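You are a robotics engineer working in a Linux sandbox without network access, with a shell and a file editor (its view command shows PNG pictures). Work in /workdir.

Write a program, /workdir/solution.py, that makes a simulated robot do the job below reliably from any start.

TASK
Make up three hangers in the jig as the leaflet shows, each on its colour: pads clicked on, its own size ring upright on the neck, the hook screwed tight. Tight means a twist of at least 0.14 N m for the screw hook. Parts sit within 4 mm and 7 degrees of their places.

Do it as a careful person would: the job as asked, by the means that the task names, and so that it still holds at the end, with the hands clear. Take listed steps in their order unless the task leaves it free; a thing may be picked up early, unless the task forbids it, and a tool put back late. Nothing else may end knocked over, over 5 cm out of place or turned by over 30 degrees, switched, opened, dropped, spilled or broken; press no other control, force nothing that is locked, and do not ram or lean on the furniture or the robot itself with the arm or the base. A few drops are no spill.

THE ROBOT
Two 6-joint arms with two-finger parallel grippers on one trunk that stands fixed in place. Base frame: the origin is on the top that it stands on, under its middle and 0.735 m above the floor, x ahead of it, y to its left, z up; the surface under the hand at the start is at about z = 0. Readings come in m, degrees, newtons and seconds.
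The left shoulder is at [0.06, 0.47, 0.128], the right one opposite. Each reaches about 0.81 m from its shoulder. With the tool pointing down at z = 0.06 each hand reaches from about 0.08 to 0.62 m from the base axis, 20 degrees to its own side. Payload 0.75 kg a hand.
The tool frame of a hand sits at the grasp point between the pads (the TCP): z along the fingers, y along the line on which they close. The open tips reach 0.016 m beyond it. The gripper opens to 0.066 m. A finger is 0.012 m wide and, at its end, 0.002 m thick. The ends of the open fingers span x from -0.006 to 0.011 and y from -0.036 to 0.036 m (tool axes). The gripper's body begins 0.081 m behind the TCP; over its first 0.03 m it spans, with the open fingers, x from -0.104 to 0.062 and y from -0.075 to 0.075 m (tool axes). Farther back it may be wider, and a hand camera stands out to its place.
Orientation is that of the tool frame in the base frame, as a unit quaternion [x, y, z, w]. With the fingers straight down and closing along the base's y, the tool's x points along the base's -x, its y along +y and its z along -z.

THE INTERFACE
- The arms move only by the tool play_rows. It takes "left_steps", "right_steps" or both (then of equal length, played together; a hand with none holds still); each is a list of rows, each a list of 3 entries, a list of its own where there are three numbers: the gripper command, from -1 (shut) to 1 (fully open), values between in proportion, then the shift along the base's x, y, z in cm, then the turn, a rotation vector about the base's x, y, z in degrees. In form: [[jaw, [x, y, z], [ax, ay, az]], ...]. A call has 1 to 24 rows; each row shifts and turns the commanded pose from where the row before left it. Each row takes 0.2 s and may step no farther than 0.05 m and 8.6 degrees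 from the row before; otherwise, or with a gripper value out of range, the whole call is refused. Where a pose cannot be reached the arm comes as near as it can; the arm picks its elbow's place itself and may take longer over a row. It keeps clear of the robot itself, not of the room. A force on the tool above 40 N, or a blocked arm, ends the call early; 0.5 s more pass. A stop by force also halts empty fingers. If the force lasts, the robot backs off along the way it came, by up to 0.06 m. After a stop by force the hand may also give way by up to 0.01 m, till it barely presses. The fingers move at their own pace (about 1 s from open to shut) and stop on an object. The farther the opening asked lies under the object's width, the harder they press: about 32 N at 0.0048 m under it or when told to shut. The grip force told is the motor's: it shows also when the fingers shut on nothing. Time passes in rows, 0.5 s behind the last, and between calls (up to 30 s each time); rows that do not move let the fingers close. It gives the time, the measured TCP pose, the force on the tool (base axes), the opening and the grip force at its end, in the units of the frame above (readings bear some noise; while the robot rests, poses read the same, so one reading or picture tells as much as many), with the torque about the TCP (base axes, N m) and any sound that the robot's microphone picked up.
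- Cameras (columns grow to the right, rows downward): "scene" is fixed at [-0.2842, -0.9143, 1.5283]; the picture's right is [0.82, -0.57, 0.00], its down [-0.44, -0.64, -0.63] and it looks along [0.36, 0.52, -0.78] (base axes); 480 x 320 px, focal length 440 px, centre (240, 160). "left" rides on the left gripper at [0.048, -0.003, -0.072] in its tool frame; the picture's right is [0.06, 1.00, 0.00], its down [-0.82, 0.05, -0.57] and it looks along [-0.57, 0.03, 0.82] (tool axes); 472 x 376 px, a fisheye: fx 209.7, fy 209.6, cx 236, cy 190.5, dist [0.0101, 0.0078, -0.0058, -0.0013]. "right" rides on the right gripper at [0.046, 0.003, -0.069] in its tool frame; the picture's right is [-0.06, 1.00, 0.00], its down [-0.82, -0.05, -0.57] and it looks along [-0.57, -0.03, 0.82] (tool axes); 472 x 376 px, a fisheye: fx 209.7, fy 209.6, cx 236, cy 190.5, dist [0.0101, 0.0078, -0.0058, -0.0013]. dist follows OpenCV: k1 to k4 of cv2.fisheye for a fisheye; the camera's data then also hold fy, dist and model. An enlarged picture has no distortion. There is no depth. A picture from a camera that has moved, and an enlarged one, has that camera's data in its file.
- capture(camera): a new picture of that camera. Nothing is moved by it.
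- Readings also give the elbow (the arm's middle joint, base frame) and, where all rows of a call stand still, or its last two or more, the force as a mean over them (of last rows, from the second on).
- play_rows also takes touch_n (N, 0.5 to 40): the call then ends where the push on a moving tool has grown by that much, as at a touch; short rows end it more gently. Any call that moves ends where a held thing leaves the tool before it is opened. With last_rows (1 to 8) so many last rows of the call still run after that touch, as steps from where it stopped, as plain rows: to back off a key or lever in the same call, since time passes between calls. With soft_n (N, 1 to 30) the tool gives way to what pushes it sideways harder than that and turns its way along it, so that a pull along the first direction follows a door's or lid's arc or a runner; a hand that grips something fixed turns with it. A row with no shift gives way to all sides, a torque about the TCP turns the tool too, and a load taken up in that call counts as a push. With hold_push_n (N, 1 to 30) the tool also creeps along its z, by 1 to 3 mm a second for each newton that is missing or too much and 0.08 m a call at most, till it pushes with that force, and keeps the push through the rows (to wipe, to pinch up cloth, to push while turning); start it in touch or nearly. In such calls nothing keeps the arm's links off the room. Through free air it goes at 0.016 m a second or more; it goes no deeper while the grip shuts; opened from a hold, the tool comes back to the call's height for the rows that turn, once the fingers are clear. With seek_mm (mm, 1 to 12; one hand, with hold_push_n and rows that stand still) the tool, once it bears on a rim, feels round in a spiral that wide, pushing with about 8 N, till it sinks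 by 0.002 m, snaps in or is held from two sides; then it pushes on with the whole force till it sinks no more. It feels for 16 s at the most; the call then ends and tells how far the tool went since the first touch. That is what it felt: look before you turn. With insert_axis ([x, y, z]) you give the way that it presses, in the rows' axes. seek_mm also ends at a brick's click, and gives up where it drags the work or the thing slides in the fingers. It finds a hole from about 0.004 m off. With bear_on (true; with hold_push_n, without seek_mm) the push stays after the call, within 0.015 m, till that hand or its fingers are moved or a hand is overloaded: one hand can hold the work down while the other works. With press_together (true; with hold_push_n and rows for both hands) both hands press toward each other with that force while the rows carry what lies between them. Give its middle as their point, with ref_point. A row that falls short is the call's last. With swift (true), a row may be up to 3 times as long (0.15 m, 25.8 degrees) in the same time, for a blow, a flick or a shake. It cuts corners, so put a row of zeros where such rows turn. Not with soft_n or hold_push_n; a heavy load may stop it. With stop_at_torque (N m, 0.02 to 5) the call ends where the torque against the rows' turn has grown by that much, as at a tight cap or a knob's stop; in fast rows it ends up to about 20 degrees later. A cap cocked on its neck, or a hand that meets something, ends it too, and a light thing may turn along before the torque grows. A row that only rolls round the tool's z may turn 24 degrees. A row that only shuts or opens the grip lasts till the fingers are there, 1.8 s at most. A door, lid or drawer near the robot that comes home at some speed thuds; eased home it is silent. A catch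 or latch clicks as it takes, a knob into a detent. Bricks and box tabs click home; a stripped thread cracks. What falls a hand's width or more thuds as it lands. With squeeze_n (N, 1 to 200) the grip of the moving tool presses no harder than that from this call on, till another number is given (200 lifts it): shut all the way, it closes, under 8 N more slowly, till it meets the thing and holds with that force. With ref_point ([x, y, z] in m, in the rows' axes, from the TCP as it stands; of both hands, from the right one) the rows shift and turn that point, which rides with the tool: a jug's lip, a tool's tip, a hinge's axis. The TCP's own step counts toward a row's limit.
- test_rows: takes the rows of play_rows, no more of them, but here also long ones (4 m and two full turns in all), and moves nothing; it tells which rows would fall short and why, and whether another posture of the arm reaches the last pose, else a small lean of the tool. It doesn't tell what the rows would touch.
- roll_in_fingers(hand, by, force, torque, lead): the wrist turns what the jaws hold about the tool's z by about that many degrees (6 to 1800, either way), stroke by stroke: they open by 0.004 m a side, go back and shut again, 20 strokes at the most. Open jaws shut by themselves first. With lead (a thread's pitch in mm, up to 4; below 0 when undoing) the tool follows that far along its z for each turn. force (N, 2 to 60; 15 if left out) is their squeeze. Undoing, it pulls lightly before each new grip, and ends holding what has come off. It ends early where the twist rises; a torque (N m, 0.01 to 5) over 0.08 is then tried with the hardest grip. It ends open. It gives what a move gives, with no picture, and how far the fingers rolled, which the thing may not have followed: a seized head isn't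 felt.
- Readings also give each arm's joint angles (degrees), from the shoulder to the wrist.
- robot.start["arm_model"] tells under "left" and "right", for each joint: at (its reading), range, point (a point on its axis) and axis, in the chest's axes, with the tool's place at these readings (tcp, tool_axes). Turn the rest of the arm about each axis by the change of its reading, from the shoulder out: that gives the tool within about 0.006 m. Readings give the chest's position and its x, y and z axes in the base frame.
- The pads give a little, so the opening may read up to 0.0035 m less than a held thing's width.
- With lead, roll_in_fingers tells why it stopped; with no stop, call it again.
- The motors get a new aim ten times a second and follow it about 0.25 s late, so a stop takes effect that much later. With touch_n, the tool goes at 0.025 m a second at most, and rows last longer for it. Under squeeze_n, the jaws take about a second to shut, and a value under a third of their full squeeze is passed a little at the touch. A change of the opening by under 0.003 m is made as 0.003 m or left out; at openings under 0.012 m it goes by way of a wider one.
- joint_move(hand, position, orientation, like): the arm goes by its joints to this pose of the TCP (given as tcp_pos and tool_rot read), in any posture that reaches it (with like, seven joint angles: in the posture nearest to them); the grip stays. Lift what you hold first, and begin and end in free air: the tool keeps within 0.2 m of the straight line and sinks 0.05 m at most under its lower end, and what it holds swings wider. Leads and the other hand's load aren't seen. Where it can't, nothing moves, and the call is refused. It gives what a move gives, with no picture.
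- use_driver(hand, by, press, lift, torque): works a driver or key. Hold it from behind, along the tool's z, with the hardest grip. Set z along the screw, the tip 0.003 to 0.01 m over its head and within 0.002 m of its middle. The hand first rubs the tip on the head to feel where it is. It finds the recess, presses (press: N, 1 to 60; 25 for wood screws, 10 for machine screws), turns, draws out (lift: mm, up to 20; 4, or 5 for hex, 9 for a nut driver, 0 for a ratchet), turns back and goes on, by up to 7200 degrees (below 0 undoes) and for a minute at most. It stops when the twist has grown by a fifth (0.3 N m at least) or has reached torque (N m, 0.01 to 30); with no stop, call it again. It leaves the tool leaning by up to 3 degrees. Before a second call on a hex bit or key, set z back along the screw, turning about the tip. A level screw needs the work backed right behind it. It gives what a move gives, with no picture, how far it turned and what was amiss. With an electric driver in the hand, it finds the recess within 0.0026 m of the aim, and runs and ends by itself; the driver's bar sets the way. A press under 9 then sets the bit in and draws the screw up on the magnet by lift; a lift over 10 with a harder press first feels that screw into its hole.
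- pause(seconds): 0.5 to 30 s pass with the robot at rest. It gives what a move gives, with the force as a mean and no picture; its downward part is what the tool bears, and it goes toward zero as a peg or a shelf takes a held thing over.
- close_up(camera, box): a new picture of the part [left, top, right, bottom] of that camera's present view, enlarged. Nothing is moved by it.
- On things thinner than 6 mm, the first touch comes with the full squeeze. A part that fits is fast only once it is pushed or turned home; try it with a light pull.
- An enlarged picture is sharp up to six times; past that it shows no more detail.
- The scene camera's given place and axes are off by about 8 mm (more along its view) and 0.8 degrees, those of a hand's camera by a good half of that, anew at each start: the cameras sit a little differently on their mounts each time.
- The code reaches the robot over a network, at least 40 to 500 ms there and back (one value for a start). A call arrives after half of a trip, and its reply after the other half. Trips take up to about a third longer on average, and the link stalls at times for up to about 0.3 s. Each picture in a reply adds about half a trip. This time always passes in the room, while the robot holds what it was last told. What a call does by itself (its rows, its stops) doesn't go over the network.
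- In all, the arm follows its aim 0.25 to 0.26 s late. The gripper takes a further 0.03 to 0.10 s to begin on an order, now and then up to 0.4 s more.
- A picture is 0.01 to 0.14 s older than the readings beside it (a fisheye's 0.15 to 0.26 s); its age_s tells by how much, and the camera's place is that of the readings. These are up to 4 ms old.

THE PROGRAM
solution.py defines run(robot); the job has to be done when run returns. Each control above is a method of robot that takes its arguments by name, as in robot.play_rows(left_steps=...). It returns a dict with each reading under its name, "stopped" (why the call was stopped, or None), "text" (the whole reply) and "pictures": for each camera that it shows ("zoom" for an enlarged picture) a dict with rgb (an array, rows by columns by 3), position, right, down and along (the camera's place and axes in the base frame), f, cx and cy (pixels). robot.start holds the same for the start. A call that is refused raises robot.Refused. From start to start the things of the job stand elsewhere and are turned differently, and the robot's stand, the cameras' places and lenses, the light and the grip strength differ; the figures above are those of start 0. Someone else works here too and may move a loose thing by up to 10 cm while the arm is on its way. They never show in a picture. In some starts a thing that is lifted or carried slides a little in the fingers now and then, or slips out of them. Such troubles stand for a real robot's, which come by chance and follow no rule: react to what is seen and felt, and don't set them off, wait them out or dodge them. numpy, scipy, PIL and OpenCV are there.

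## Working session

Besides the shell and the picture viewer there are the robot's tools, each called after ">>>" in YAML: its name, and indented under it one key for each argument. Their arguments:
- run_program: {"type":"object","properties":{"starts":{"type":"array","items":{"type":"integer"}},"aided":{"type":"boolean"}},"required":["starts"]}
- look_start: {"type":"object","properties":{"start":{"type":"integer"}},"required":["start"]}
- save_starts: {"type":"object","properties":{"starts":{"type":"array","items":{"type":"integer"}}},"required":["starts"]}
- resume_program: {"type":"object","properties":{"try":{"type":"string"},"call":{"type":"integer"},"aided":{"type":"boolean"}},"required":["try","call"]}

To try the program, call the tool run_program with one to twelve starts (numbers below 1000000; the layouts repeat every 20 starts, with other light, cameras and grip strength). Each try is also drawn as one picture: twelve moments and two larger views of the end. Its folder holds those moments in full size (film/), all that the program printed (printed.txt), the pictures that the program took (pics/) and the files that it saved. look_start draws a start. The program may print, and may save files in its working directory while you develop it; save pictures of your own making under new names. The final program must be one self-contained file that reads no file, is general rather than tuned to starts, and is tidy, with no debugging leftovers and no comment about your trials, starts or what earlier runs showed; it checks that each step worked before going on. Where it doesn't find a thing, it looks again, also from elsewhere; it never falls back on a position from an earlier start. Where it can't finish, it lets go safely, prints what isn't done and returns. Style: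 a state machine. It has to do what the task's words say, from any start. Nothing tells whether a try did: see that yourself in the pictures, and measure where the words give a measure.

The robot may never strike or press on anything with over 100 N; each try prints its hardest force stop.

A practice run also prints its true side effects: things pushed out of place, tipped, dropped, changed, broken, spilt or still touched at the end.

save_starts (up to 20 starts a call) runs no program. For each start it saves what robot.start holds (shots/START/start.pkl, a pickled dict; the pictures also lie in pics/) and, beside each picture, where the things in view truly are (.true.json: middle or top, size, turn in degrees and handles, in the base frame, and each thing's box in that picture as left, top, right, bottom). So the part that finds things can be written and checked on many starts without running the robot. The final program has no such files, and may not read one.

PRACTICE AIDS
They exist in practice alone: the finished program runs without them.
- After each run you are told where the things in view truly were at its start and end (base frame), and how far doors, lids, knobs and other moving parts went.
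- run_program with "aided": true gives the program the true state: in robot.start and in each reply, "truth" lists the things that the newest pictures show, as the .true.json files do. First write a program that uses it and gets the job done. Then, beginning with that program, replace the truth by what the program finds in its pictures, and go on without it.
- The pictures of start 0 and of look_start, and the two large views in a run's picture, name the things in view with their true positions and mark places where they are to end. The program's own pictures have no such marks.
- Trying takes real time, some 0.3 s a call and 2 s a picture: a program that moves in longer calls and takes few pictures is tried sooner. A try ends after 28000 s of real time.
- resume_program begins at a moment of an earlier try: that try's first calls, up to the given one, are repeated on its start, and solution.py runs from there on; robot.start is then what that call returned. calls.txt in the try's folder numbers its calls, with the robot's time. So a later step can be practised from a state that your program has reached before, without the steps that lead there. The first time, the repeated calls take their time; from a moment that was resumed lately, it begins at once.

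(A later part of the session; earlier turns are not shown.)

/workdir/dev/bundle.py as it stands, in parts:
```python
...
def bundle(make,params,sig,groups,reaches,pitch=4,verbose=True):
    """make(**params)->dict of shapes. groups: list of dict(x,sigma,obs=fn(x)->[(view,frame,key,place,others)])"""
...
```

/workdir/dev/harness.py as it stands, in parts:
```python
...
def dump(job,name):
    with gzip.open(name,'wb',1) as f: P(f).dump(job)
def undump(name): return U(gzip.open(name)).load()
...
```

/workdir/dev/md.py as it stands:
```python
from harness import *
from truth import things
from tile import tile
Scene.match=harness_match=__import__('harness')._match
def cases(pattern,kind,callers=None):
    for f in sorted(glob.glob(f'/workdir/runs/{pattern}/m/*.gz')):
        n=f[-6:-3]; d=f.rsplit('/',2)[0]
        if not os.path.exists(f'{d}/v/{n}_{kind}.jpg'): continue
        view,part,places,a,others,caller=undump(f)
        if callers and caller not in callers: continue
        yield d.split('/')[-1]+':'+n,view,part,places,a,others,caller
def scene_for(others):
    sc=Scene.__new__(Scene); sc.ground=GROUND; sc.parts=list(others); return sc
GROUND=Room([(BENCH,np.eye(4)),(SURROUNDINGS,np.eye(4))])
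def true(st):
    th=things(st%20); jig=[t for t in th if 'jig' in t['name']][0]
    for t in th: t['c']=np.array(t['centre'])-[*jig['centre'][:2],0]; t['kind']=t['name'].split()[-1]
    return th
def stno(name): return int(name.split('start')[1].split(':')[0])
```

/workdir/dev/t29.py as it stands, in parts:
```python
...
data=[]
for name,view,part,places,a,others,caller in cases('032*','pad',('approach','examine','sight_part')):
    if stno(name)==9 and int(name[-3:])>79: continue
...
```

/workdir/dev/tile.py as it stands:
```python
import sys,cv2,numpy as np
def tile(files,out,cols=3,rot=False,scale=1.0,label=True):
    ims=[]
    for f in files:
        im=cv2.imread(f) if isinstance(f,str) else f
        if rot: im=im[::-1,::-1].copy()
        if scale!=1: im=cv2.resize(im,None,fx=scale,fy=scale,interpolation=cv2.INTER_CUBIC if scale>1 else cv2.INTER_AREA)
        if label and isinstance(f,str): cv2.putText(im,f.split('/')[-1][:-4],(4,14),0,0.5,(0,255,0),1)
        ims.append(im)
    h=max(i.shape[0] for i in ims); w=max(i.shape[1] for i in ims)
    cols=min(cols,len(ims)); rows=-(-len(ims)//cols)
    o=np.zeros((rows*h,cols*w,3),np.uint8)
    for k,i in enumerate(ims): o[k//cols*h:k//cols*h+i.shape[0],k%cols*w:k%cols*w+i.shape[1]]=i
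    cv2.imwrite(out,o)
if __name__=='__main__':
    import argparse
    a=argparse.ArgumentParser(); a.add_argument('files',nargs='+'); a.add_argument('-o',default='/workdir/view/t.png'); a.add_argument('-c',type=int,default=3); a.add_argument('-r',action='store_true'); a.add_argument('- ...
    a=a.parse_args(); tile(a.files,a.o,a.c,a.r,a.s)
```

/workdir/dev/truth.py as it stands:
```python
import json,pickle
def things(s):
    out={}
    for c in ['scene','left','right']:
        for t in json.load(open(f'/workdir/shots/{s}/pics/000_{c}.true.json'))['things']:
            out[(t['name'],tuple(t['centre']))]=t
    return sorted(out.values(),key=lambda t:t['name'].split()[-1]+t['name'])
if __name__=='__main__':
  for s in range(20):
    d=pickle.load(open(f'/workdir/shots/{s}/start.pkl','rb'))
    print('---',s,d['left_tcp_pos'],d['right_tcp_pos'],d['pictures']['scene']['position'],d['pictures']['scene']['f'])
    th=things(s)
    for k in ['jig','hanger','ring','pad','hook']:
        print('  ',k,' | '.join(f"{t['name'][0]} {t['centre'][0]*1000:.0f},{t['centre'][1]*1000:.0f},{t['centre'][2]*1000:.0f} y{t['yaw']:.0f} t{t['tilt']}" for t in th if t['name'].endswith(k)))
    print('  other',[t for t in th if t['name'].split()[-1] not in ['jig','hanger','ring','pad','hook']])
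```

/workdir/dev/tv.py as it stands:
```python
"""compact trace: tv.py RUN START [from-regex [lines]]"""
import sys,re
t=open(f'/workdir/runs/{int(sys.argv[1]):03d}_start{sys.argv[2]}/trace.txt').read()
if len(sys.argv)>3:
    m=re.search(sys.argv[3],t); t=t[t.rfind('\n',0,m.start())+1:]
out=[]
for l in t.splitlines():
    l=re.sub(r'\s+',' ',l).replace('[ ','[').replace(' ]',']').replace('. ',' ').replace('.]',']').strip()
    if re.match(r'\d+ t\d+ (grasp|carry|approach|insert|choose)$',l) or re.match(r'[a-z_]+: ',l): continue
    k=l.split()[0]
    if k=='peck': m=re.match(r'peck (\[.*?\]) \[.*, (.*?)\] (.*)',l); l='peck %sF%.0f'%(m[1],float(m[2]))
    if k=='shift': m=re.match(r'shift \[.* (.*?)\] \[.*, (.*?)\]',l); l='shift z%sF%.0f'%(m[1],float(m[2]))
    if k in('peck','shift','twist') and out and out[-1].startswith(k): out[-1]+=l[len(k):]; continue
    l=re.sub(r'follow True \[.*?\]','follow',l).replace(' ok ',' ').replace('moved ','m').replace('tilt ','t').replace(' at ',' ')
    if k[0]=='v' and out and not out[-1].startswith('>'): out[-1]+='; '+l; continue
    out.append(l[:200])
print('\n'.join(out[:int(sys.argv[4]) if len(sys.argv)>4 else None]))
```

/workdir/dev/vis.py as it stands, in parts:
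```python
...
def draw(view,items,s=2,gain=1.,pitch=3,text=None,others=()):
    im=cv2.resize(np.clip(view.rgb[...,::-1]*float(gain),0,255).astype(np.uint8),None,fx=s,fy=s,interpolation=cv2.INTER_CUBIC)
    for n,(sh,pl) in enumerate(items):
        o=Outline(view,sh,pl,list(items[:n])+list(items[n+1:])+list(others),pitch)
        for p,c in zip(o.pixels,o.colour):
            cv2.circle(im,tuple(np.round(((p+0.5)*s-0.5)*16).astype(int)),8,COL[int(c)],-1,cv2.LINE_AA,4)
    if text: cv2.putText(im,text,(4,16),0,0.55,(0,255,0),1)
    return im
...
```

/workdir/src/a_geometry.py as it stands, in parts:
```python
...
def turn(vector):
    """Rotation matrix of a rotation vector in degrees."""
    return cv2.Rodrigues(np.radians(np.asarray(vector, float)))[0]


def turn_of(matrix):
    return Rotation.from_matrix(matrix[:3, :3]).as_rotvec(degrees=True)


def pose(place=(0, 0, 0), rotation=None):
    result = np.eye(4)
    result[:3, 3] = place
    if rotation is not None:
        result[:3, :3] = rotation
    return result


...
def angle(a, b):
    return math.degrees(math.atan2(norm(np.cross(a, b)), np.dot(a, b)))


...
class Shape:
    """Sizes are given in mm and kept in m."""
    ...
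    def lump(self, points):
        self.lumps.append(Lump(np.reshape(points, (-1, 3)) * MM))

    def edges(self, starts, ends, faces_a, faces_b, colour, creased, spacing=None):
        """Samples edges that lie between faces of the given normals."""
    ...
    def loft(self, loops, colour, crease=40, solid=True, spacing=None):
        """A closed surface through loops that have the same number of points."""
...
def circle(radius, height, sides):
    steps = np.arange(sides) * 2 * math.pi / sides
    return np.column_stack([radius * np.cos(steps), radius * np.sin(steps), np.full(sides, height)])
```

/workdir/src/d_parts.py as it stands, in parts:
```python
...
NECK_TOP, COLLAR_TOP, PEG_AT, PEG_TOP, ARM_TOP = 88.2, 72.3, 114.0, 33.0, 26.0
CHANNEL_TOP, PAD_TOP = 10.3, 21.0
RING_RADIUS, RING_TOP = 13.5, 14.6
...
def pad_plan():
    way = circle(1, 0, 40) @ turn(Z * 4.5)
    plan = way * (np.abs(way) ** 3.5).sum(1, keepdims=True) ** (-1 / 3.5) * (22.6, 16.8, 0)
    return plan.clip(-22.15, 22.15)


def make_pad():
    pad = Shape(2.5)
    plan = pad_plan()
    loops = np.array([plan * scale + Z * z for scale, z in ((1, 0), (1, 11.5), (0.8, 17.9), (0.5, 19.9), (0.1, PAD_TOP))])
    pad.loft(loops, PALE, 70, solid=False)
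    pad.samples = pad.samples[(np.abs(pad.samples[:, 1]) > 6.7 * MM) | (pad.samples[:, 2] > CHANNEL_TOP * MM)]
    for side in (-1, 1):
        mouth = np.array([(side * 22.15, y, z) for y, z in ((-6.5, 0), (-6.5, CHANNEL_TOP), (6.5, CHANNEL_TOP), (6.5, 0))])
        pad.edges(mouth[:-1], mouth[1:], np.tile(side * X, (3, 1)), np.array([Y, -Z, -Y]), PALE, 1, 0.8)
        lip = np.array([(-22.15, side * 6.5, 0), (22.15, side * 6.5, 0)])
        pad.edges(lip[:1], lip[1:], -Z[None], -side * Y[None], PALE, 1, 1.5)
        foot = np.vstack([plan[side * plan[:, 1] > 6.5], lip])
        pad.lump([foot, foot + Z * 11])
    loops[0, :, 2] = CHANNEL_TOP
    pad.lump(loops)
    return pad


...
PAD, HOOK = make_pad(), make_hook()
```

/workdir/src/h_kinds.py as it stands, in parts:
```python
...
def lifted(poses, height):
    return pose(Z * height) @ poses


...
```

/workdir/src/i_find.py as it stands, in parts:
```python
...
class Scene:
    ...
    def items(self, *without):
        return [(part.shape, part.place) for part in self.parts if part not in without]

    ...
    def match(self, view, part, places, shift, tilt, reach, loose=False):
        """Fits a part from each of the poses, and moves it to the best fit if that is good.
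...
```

```bash
cd /workdir; python3 dev/tv.py 32 13 'hook of' | cut -c1-260 | head -60
```

```text
> hook of the blue hanger right cost 9.9 final from [175 -354 11] lean 32 cpu 1
v104 hook 0.43/289 [174.9 -352.3 11.2] t87 m1.5/1; v105 hook 0.76/246 [175 -353.9 43.8] t86 m1.6/2; v106 hook 0.43/247 [82 5.9 177.4] t2 m0.9/4; v107 follow False [80.6 0.5 31] lean 0.3
peck [4.6 0.3 11.5]F10 [0.4 1.1 5.4]F3
502 t634 check; v108 follow False [80.6 0.5 31] lean 0.3; v109 hook 0.48/273 [80 0.7 149.1] t0 m1.1/177
504 t634 screw; v110 follow lean 0.5
twist -166>21 False 0.0052 -164>23 False 0.0052 -162>25 False 0.0056 -160>28 False 0.0052 -158>30 False 0.0052 -156>32 False 0.0056 -154>34 False 0.0056 -151>36 False 0.0056 -149>39 False 0.0056 -146>41 False 0.0052 -144>44 False 0.0048
! 578 stopped in row 10 (left hand): the torque grew by the amount asked; the commanded pose is now the measured one
twist -142>16 True 0.0037
586 t824 check; v111 follow lean 2.0; v112 hook 0.56/293 [80.5 -1.1 143.9] t1 m2.7/177
> hook of the red hanger right cost 9.4 final from [75 -242 18] lean 32 cpu 1
v113 hook 0.67/277 [74.9 -241.6 18.2] t97 m0.7/5; v114 hook 0.79/236 [75.7 -242.2 54.6] t97 m1.1/1; v115 hook 0.58/238 [-3.4 3 173.5] t1 m0.8/1; v116 follow False [-0 1 31] lean 0.6
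peck [-0.3 1.9 12]F7 [1.9 1.2 11.9]F8 [1.9 3.8 11.8]F10 [1.2 2.3 12]F8 [1.6 0.7 11.8]F7 [1.1 2.2 11.9]F8; v117 hook 0.61/239 [-1.8 2 174.2] t1 m0.2/1; v118 follow lean 0.4 [0.3 0.9 11.9]F8 [4.7 -0.7 11.7]F7 [0.9 2.4 11.6]F9 [0.2 1.9 11.7]F7 [1.7 0.2 5.4]F4
639 t903 check; v119 follow False [-0.1 0.5 31] lean 0.4; v120 hook 0.51/262 [0.2 0.9 148.9] t0 m1.3/0
641 t903 screw; v121 follow lean 1.0
twist 9>168 False 0.0048 -17>168 False 0.0048 -16>168 False 0.0048 -17>168 False 0.0052 -17>168 False 0.0052 -17>168 False 0.0048 -17>169 False 0.0059 -16>168 False 0.0052 -17>168 False 0.0056 -17>168 False 0.0056 -17>168 False 0.0056 -17>169 False 0.0052
! 721 stopped in row 4 (left hand): the torque grew by the amount asked; the commanded pose is now the measured one
twist -16>26 True 0.007
730 t1096 check; v122 follow lean 1.4; v123 hook 0.58/302 [1.3 1.2 143.2] t1 m0.9/12
TROUBLE there is no way to fetch the hook of the yellow hanger
732 t1096 recover
733 t1099 survey; v124 hook NO 0.40/296 [-132.2 -432.1 10.5] t89 m3.4/4; v125 hook NO 0.13/297 [-81.1 -421 15.9] t102 m1.8/8; v126 hook NO 0.40/296 [-132 -432.1 10.6] t89 m3.2/5; v127 hook NO 0.38/285 [-132.3 -432 10.5] t89 m3.5/14; v128 hook NO 0.12/281 [-82.
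942 t1352 survey; v141 hook NO 0.39/295 [-132.3 -432.3 10.6] t89 m2.4/7; v142 hook NO 0.10/293 [-80.8 -423.9 16.4] t101 m1.5/11; v143 hook NO 0.39/295 [-132.1 -432.2 10.6] t88 m3.3/8; v144 hook NO 0.12/293 [-80.5 -423.9 16.4] t102 m1.6/11; v145 hook 0.42/280 [
TROUBLE there is no way to fetch the hook of the yellow hanger
956 t1363 recover
957 t1366 survey; v146 hook 0.50/298 [-132.1 -432.1 9.2] t87 m3.7/7
TROUBLE there is no way to fetch the hook of the yellow hanger
STOP 963
Not done: hook of the yellow hanger
END t1370 calls 963 cpu 97 troubles 3
```

```bash
cd /workdir; ls runs/032_start13 | head -30; cat dev/bundle.py; tail -c 2500 runs/032_start13/printed.txt; ls runs/032_start13/film | head -20
```

```text
calls.txt
ck
film
film.png
log.pkl
m
pics
printed.txt
solution.py
src
trace.txt
v
from vis import *
from scipy.spatial import cKDTree
import scipy.sparse as sp
def nudge(d): return pose(np.array(d[:3])*MM,turn(d[3:6]))
def bundle(make,params,sig,groups,reaches,pitch=4,verbose=True):
    """make(**params)->dict of shapes. groups: list of dict(x,sigma,obs=fn(x)->[(view,frame,key,place,others)])"""
    names=list(sig); p0=np.array([params[n] for n in names],float); p=p0.copy(); ps=np.array([sig[n] for n in names])
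    for g in groups: g.setdefault('x0',g['x'].copy())
    for reach in reaches:
        mk=lambda p:make(**{**params,**dict(zip(names,p))})
        S=mk(p); dS=[mk(p+1e-4*e) for e in np.eye(len(p))]
        trees={k:cKDTree(s.samples[:,:3]) for k,s in S.items()}
        A=[];B=[];O=[];W=[]
        for g in groups:
            obs=g['obs'](g['x']); dobs=[g['obs'](g['x']+1e-4*e) for e in np.eye(len(g['x']))]
            a=[];b=[];n=0
            for i,(v,fr,key,pl,oth) in enumerate(obs):
                v.frame=fr
                o=Outline(v,S[key],pl,[(S[k],q) for k,q in oth],pitch,g.get('only')); o.find(reach*getattr(v,'rs',1))
                if not len(o.pixels): continue
                idx=trees[key].query(o.local)[1]
                sh=lambda fr,pl,loc:((v.project(put(inv(fr)@pl,loc))-o.pixels)*o.across).sum(1)*1e4
                a.append(np.column_stack([sh(fr,pl,d[key].samples[idx,:3]) if len(d[key].samples)==len(S[key].samples) else np.zeros(len(idx)) for d in dS]) if names else np.zeros((len(idx),0)))
                b.append(np.column_stack([sh(d[i][1],d[i][3],o.local) for d in dobs]))
                O.append(o.offsets); W.append(o.strengths); n+=len(idx)
            A+=a; B.append(np.vstack(b) if b else np.zeros((0,len(g['x'])))); g['n']=n
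        J=sp.hstack([sp.csr_matrix(np.vstack(A)),sp.block_diag(B)]).tocsr(); O=np.vstack(O); W=np.vstack(W)
        s=np.concatenate([ps]+[g['sigma'] for g in groups]); before=np.concatenate([p-p0]+[g['x']-g['x0'] for g in groups]); ch=np.zeros(len(s))
        for width in np.geomspace(max(reach/2,1),max(reach/10,0.6),8):
            miss=O-(J@ch)[:,None]; w=W*np.exp(-0.5*(miss/width)**2); w/=w.sum(1,keepdims=True)+0.1
            sc=1/(4*width**2); N=sc*(J.T@sp.diags(w.sum(1))@J).toarray()+np.diag(s**-2.)
            ch+=np.linalg.solve(N,sc*J.T@(w*miss).sum(1)-(before+ch)/s**2)
        p+=ch[:len(p)]; k=len(p); r=0; m=(W*(np.abs(miss)<1.5)).max(1)>0.25
        for g in groups:
            g['x']=g['x']+ch[k:k+len(g['x'])]; k+=len(g['x']); g['share']=m[r:r+g['n']].mean() if g['n'] else 0; r+=g['n']
        if verbose: print('reach',reach,'n',len(O),'share %.2f'%m.mean(),'rms %.2f'%np.sqrt((w*miss**2).sum()/w.sum()))
    sd=np.sqrt(np.diag(np.linalg.inv(N)))
    if verbose: print(', '.join(f'{n}={a:.2f}({b:.2f})' for n,a,b in zip(names,p,sd)))
    return {**params,**dict(zip(names,p))}
00_0s.png
01_45s.png
02_98s.png
03_144s.png
04_229s.png
05_315s.png
06_482s.png
07_663s.png
08_818s.png
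09_959s.png
10_1189s.png
11_1371s.png
```

```bash
cd /workdir/dev; cat > t30.py <<'E'
from md import *
data=undump('pads.gz')
ims=[]
for name,view,place,near,caller in data[1::4][:12]:
    im=np.clip(view.rgb[...,::-1]*(220/np.percentile(view.rgb,99)),0,255).astype(np.uint8)
    ims.append(cv2.resize(im,(380,380)))
tile(ims,'/workdir/view/t.png',4)
print(data[0][1].rgb.shape)
E
python3 t30.py
```

```text
(472, 472, 3)
```

View /workdir/view/t.png

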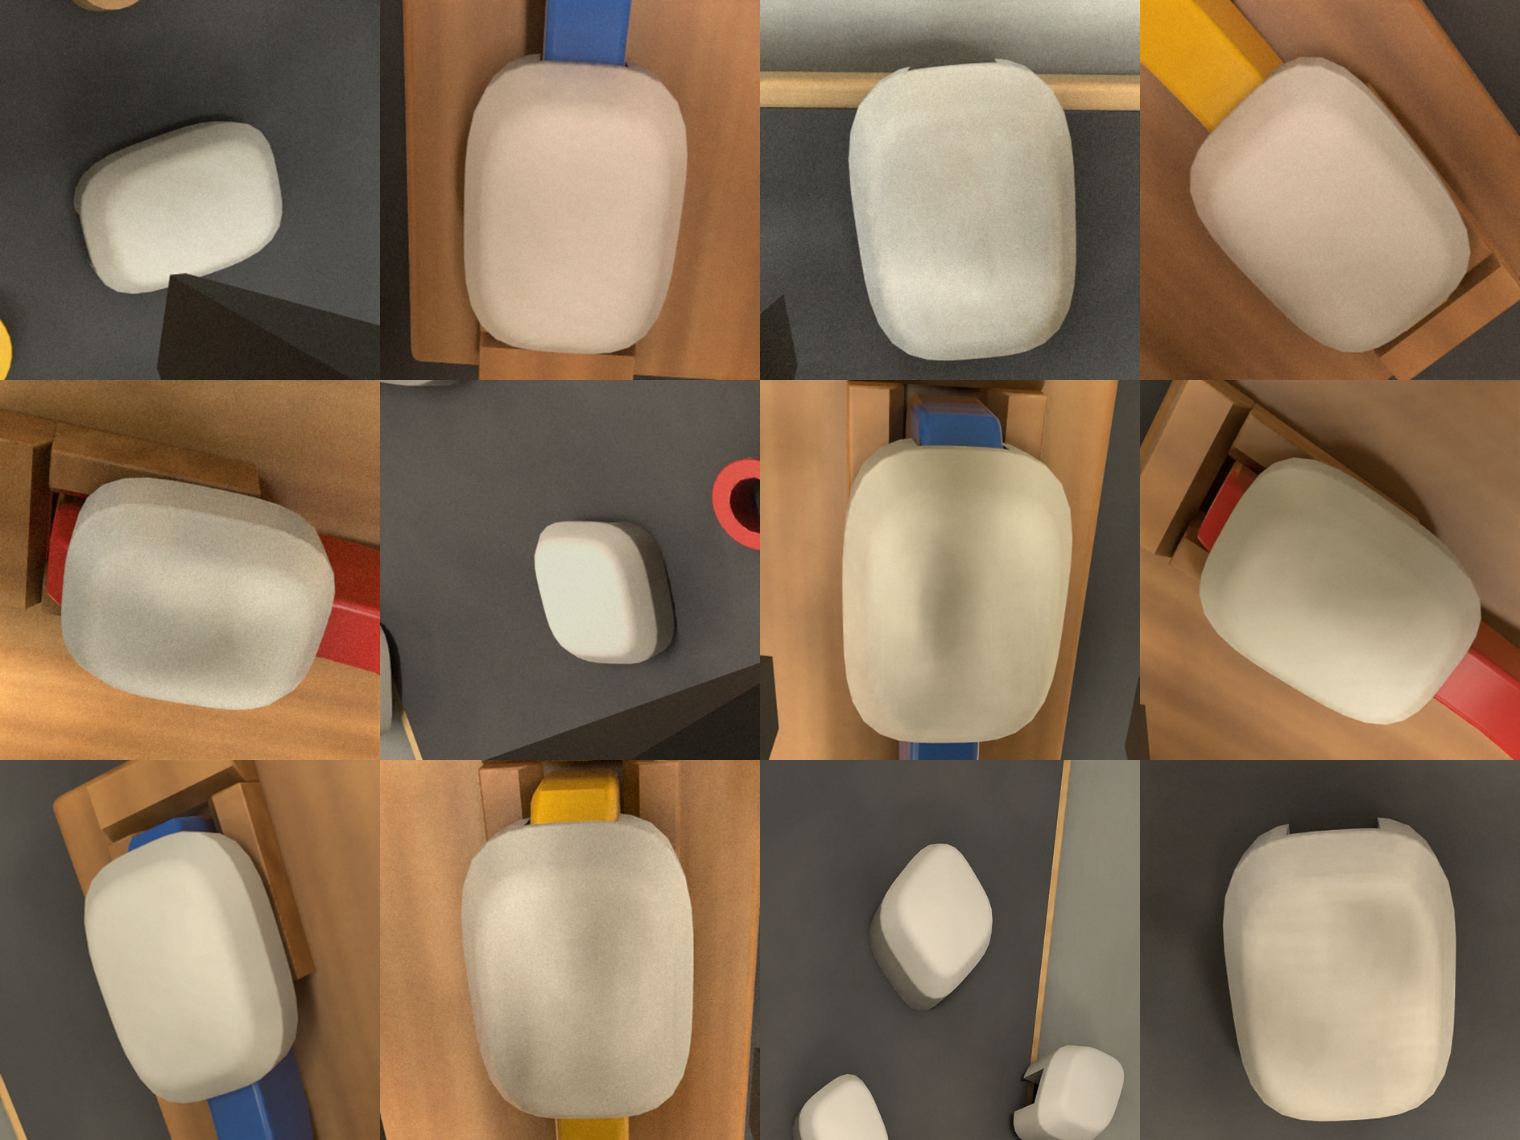

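```bash
cd /workdir/dev; cat > t31.py <<'E'
from md import *
from bundle import bundle,nudge as nd
data=undump('pads.gz')
PP=dict(a=22.3,b=17.,n=3.5,s0=1.,z1=11.5,s2=.8,t2=.8,z2=17.9,s3=.5,z3=19.9,z4=21.,cw=6.5,ch=8.5,xe=22.)
def pad(**p):
    s=Shape(2.5); way=circle(1,0,40)@turn(Z*4.5)
    plan=way*(np.abs(way)**p['n']).sum(1,keepdims=True)**(-1/p['n'])*(p['a'],p['b'],0)
    loops=np.array([plan*[k,l,1]+Z*z for k,l,z in ((p['s0'],p['s0'],0),(1,1,p['z1']),(p['s2'],p['t2'],p['z2']),(p['s3'],p['s3'],p['z3']),(.1,.1,p['z4']))])
    s.loft(loops,PALE,70,solid=False,spacing=2.5)
    s.samples=s.samples[(np.abs(s.samples[:,1])>6.7*MM)|(s.samples[:,2]>9*MM)]
    for k in (-1,1):
        m=np.array([(k*p['xe'],y,z) for y,z in ((-p['cw'],0),(-p['cw'],p['ch']),(p['cw'],p['ch']),(p['cw'],0))])
        s.edges(m[:-1],m[1:],np.tile(k*X,(3,1)),np.array([Y,-Z,-Y]),PALE,1,1.01)
        lip=np.array([(-p['xe'],k*p['cw'],0),(p['xe'],k*p['cw'],0)])
        s.edges(lip[:1],lip[1:],-Z[None],-k*Y[None],PALE,1,1.9)
        foot=np.vstack([plan[k*plan[:,1]>p['cw']],lip]); s.lump([foot*[p['s0'],p['s0'],1],foot+Z*11])
    l=loops.copy(); l[0,:,2]=p['ch']; l[0,:,0]=l[0,:,0].clip(-p['xe'],p['xe']); s.lump(l)
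    return s
G=[]
for name,view,place,near,caller in data:
    if caller=='sight_part': place=lifted(place,0.0018)
    f=Fit([view],[(PAD,np.eye(4))],place,np.array([.002,.002,.0002,.1,.1,3]),(12,6,3),near)
    view.rs=1.5
    G.append(dict(x=np.zeros(6),sigma=np.array([2,2,.4,.2,.2,3]),obs=(lambda x,view=view,T=f.pivot,fr=view.frame.copy():[(view,fr,'p',T@nd(x),[])]),name=name))
sig=dict(a=1,b=1,n=1,s0=.05,z1=2,s2=.05,t2=.05,z2=2,s3=.05,z3=1,cw=.5,ch=2,xe=1)
r=bundle(lambda **p:{'p':pad(**p)},PP,sig,G,(10,6,4,3,3))
print(np.array([g['share'] for g in G])*100)
dump((r,[(g['name'],g['obs'](g['x'])[0]) for g in G]),'padfit.gz')
S=pad(**r); ims=[]
for g in G[1::4][:12]:
    v,fr,_,T,_=g['obs'](g['x'])[0]; v.frame=fr; ims.append(cv2.resize(draw(v,[(S,T)],1,200/np.percentile(v.rgb,98),pitch=6),(380,380)))
tile(ims,'/workdir/view/t.png',4)
E
time python3 t31.py
```

```text
reach 10 n 5010 share 0.89 rms 0.61
reach 6 n 5057 share 0.92 rms 0.37
reach 4 n 5074 share 0.92 rms 0.36
reach 3 n 5078 share 0.92 rms 0.35
reach 3 n 5078 share 0.92 rms 0.35
a=22.89(0.01), b=16.96(0.01), n=3.49(0.01), s0=0.97(0.00), z1=11.11(0.06), s2=0.81(0.00), t2=0.80(0.00), z2=17.89(0.08), s3=0.50(0.05), z3=19.90(1.00), cw=6.49(0.01), ch=8.98(0.05), xe=22.76(0.02)
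[ 69.   93.1  94.9  90.1  84.9  97.9 100.   92.2  95.2 100.   81.1  95.   97.5  91.2  98.8  84.  100.  100.   97.9  97.9  77.1  83.9 100.   95.   91.2  92.2 100.   89.3  78.6  95.3 100.   98.8 100.
  97.   83.6  96.4  99.1  94.1  74.8  97.8  97.9  87.8  71.3  95.8  92.4  95.8  80.8  98.9  97.   85.9  94.6  84. ]
real	0m2.932s
user	0m3.122s
sys	0m0.101s
```

```bash
cd /workdir; python3 - <<'E'
import re
p='src/d_parts.py'; s=open(p).read()
s=s.replace("CHANNEL_TOP, PAD_TOP = 10.3, 21.0","CHANNEL_TOP, PAD_TOP, PAD_END = 9.0, 21.0, 22.76")
s=s.replace("""    plan = way * (np.abs(way) ** 3.5).sum(1, keepdims=True) ** (-1 / 3.5) * (22.6, 16.8, 0)
    return plan.clip(-22.15, 22.15)
""","""    return way * (np.abs(way) ** 3.5).sum(1, keepdims=True) ** (-1 / 3.5) * (22.9, 17, 0)
""")
s=s.replace("((1, 0), (1, 11.5), (0.8, 17.9), (0.5, 19.9), (0.1, PAD_TOP))","((0.97, 0), (1, 11.1), (0.8, 17.9), (0.5, 19.9), (0.1, PAD_TOP))")
s=s.replace("22.15","PAD_END")
s=s.replace("pad.lump([foot, foot + Z * 11])","pad.lump([foot * 0.97, foot + Z * 11])")
open(p,'w').write(s)
E
cd dev; cat > t32.py <<'E'
from md import *
import sys
r,fits=undump('padfit.gz')
def variant(crease):
    s=Shape(2.5); s.lumps=PAD.lumps; s.samples=PAD.samples.copy()
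    if crease:
        for z in crease:
            m=(np.abs(s.samples[:,2]-z*MM)<1e-5)&(np.abs(s.samples[:,5])<.01); s.samples[m,13]=1
    return s
for cr in ([],[17.9],[11.1],[11.1,17.9]):
    S=variant(cr); out=[]
    for name,(v,fr,_,T,_) in fits:
        v.frame=fr; piv=pose(put(T,Z*.01))
        f=Fit([v],[(S,inv(piv)@T)],piv,np.array([.003]*3+[8]*3),(12,6,3,3))
        d=inv(T)@f.motion@T
        out.append([*turn_of(d),*(put(d,Z*.01)-Z*.01)*1e3,f.share*100])
    out=np.array(out); print(cr,'mean|.|',np.abs(out).mean(0),'p90',np.percentile(np.abs(out),90,axis=0))
E
python3 t32.py
```

```text
[] mean|.| [ 0.4  0.3  0.1  0.   0.1  0.2 91.9] p90 [ 0.8  0.7  0.3  0.1  0.2  0.4 99. ]
[17.9] mean|.| [ 1.1  0.7  0.2  0.1  0.1  0.3 61.2] p90 [ 2.7  1.8  0.7  0.2  0.4  0.8 69.2]
[11.1] mean|.| [ 0.4  0.6  0.1  0.1  0.1  0.3 89.8] p90 [ 0.7  0.8  0.3  0.1  0.2  0.7 99.1]
[11.1, 17.9] mean|.| [ 0.8  0.5  0.1  0.1  0.1  0.3 62. ] p90 [ 2.6  1.3  0.3  0.1  0.2  0.7 69.4]
```

```bash
cd /workdir/dev; cat > t33.py <<'E'
from md import *
import collections
rows=collections.defaultdict(list)
for name,view,part,places,a,others,caller in cases('032*','pad'):
    sc=scene_for(others); f=sc.match(view,part,places,*a); d=gap(places[0],f.place)
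    rows[caller].append('%s %.2f t%.0f m%.0f/%.0f'%(name[9:],f.score,angle(f.place[:3,2],Z),d[0]*1e3,d[1]))
for k,v in rows.items(): print(k,' | '.join(v))
E
python3 t33.py
```

```text
examine 0:004 0.32 t18 m4/6 | 0:005 0.31 t13 m6/13 | 0:006 0.27 t90 m19/117 | 0:007 0.36 t36 m5/10 | 0:010 0.68 t0 m2/9 | 0:011 0.93 t24 m1/8 | 0:016 0.93 t0 m1/5 | 0:017 0.90 t27 m4/3 | 0:018 0.95 t1 m1/4 | 0:025 0.90 t0 m2/6 | 0:064 0.79 t1 m0/1 | 13:003 0.35 t95 m30/95 | 13:004 0.37 t94 m28/94 | 13:007 0.90 t9 m5/9 | 13:008 0.86 t0 m1/2 | 13:012 1.00 t0 m1/5 | 13:013 0.82 t28 m2/3 | 13:014 0.96 t0 m1/8 | 13:016 0.88 t21 m1/9 | 9:003 0.33 t18 m2/6 | 9:004 0.33 t13 m7/13 | 9:006 0.76 t0 m1/5 | 9:009 0.99 t0 m1/7 | 9:010 0.19 t28 m7/28 | 9:012 0.18 t24 m8/25 | 9:014 0.98 t0 m1/5 | 9:015 0.89 t0 m1/8 | 9:016 0.93 t19 m1/2 | 9:017 0.71 t0 m1/7 | 9:086 0.12 t8 m1/4 | 9:087 0.13 t7 m7/7 | 9:088 0.13 t10 m3/10 | 9:089 0.31 t46 m11/9 | 9:090 0.32 t18 m4/6 | 9:091 0.37 t19 m4/14 | 9:092 0.34 t90 m23/117 | 9:093 0.18 t23 m6/5 | 9:094 0.55 t105 m33/131 | 9:109 0.94 t179 m21/179
approach 0:043 0.95 t24 m2/2 | 0:051 0.96 t0 m2/1 | 0:054 0.91 t0 m3/0 | 0:060 0.97 t0 m2/5 | 0:063 0.00 t0 m2/2 | 0:065 0.95 t0 m2/11 | 0:066 0.97 t0 m1/3 | 0:074 1.00 t0 m4/8 | 0:082 1.00 t1 m2/1 | 0:090 0.97 t29 m7/5 | 0:093 0.96 t0 m1/0 | 13:031 0.95 t0 m4/17 | 13:037 1.00 t0 m0/1 | 13:038 0.87 t0 m7/10 | 13:047 1.00 t0 m1/3 | 13:053 1.00 t0 m10/10 | 13:069 0.75 t26 m1/4 | 13:077 0.84 t28 m0/0 | 9:042 0.93 t0 m1/0 | 9:050 0.93 t0 m1/0 | 9:053 0.84 t0 m2/0 | 9:061 0.95 t0 m1/1 | 9:064 0.82 t0 m2/1 | 9:072 0.99 t19 m1/2 | 9:080 0.91 t1 m6/9 | 9:095 0.93 t1 m2/8 | 9:110 0.67 t8 m1/19
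look_in_hand 0:044 0.89 t24 m1/3 | 0:045 0.91 t6 m0/6 | 0:052 0.84 t0 m2/6 | 0:053 0.44 t3 m2/3 | 0:055 0.68 t1 m1/7 | 0:056 0.89 t6 m2/6 | 0:061 0.83 t0 m2/5 | 0:062 0.57 t7 m1/7 | 0:067 0.69 t7 m3/7 | 0:068 0.98 t11 m2/11 | 0:075 1.00 t1 m2/2 | 0:076 1.00 t3 m1/3 | 0:083 0.86 t1 m1/2 | 0:084 0.88 t6 m1/6 | 0:091 0.87 t28 m3/9 | 0:092 0.90 t4 m1/4 | 0:094 0.84 t1 m1/6 | 0:095 0.88 t6 m1/6 | 13:032 0.83 t0 m2/9 | 13:033 0.88 t6 m1/6 | 13:039 0.28 t3 m3/4 | 13:040 0.28 t3 m4/33 | 13:041 0.79 t0 m2/1 | 13:048 0.98 t1 m3/3 | 13:049 0.98 t1 m1/1 | 13:054 0.26 t13 m2/7 | 13:055 0.91 t1 m7/31 | 13:056 1.00 t10 m2/11 | 13:058 0.97 t1 m2/2 | 13:070 0.56 t25 m2/5 | 13:071 0.89 t8 m2/8 | 13:078 0.82 t27 m1/6 | 13:079 0.84 t6 m1/6 | 9:043 0.99 t1 m2/3 | 9:044 0.79 t2 m1/2 | 9:051 0.81 t0 m2/6 | 9:052 0.68 t6 m1/6 | 9:054 0.65 t0 m1/6 | 9:055 0.87 t6 m1/6 | 9:062 0.79 t0 m2/6 | 9:063 0.71 t5 m1/5 | 9:065 0.70 t0 m0/6 | 9:066 0.85 t6 m1/6 | 9:073 0.92 t20 m2/4 | 9:074 0.98 t1 m1/1 | 9:081 0.51 t0 m6/3 | 9:082 0.85 t1 m10/29 | 9:083 0.96 t3 m0/3 | 9:096 0.88 t0 m1/6 | 9:097 0.76 t4 m1/4 | 9:099 0.67 t4 m5/3 | 9:101 0.63 t5 m3/3 | 9:103 0.66 t2 m3/2 | 9:105 0.61 t2 m7/2 | 9:107 0.73 t1 m1/1 | 9:111 0.31 t19 m2/8 | 9:112 0.53 t38 m7/11 | 9:113 0.32 t3 m2/3 | 9:114 0.43 t22 m4/52 | 9:116 0.19 t7 m4/8 | 9:117 0.20 t8 m9/24 | 9:119 0.05 t2 m3/3 | 9:120 0.30 t11 m3/42 | 9:122 0.07 t2 m3/1 | 9:123 0.32 t13 m3/42 | 9:125 0.14 t8 m3/9 | 9:126 0.39 t12 m4/41 | 9:128 0.08 t7 m4/7 | 9:129 0.30 t14 m4/42
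sight_part 0:048 0.93 t1 m2/1 | 0:050 0.97 t1 m2/0 | 0:059 0.87 t0 m2/0 | 0:071 1.00 t1 m2/1 | 0:073 0.95 t1 m2/1 | 0:079 0.93 t0 m2/1 | 0:081 0.92 t0 m2/0 | 0:087 0.98 t1 m3/1 | 0:089 0.99 t1 m2/0 | 0:098 0.96 t0 m2/1 | 0:100 0.96 t0 m2/0 | 13:036 0.92 t0 m2/0 | 13:044 0.78 t0 m3/1 | 13:046 0.96 t0 m2/0 | 13:052 0.99 t1 m2/1 | 13:061 1.00 t1 m3/2 | 13:064 0.00 t3 m0/0 | 13:066 0.99 t1 m1/2 | 13:068 0.93 t0 m2/0 | 13:074 0.93 t0 m2/1 | 13:076 0.98 t0 m2/0 | 13:082 0.94 t0 m1/0 | 9:047 0.94 t1 m3/1 | 9:049 0.96 t1 m1/1 | 9:058 0.98 t0 m3/1 | 9:060 0.98 t0 m2/1 | 9:069 0.93 t1 m3/1 | 9:071 0.97 t1 m2/1 | 9:077 0.91 t0 m3/1 | 9:079 0.90 t0 m2/1
```

```bash
cd /workdir/dev; cat > t34.py <<'E'
from md import *
want=sys.argv[2:]; ims=[]
for name,view,part,places,a,others,caller in cases('032*',sys.argv[1]):
    if name[9:] not in want: continue
    sc=scene_for(others); f=sc.match(view,part,places,*a)
    ims.append(cv2.resize(draw(view,[(part.shape,f.place)],1,200/np.percentile(view.rgb,98),pitch=6,text='%s %.2f'%(name[9:],f.score)),(380,380)))
tile(ims,'/workdir/view/t.png',4)
E
python3 t34.py pad 0:053 0:062 13:039 13:041 13:054 13:070 9:081 9:082 9:110 9:111 13:064 0:063
```

```text
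(no output)
```

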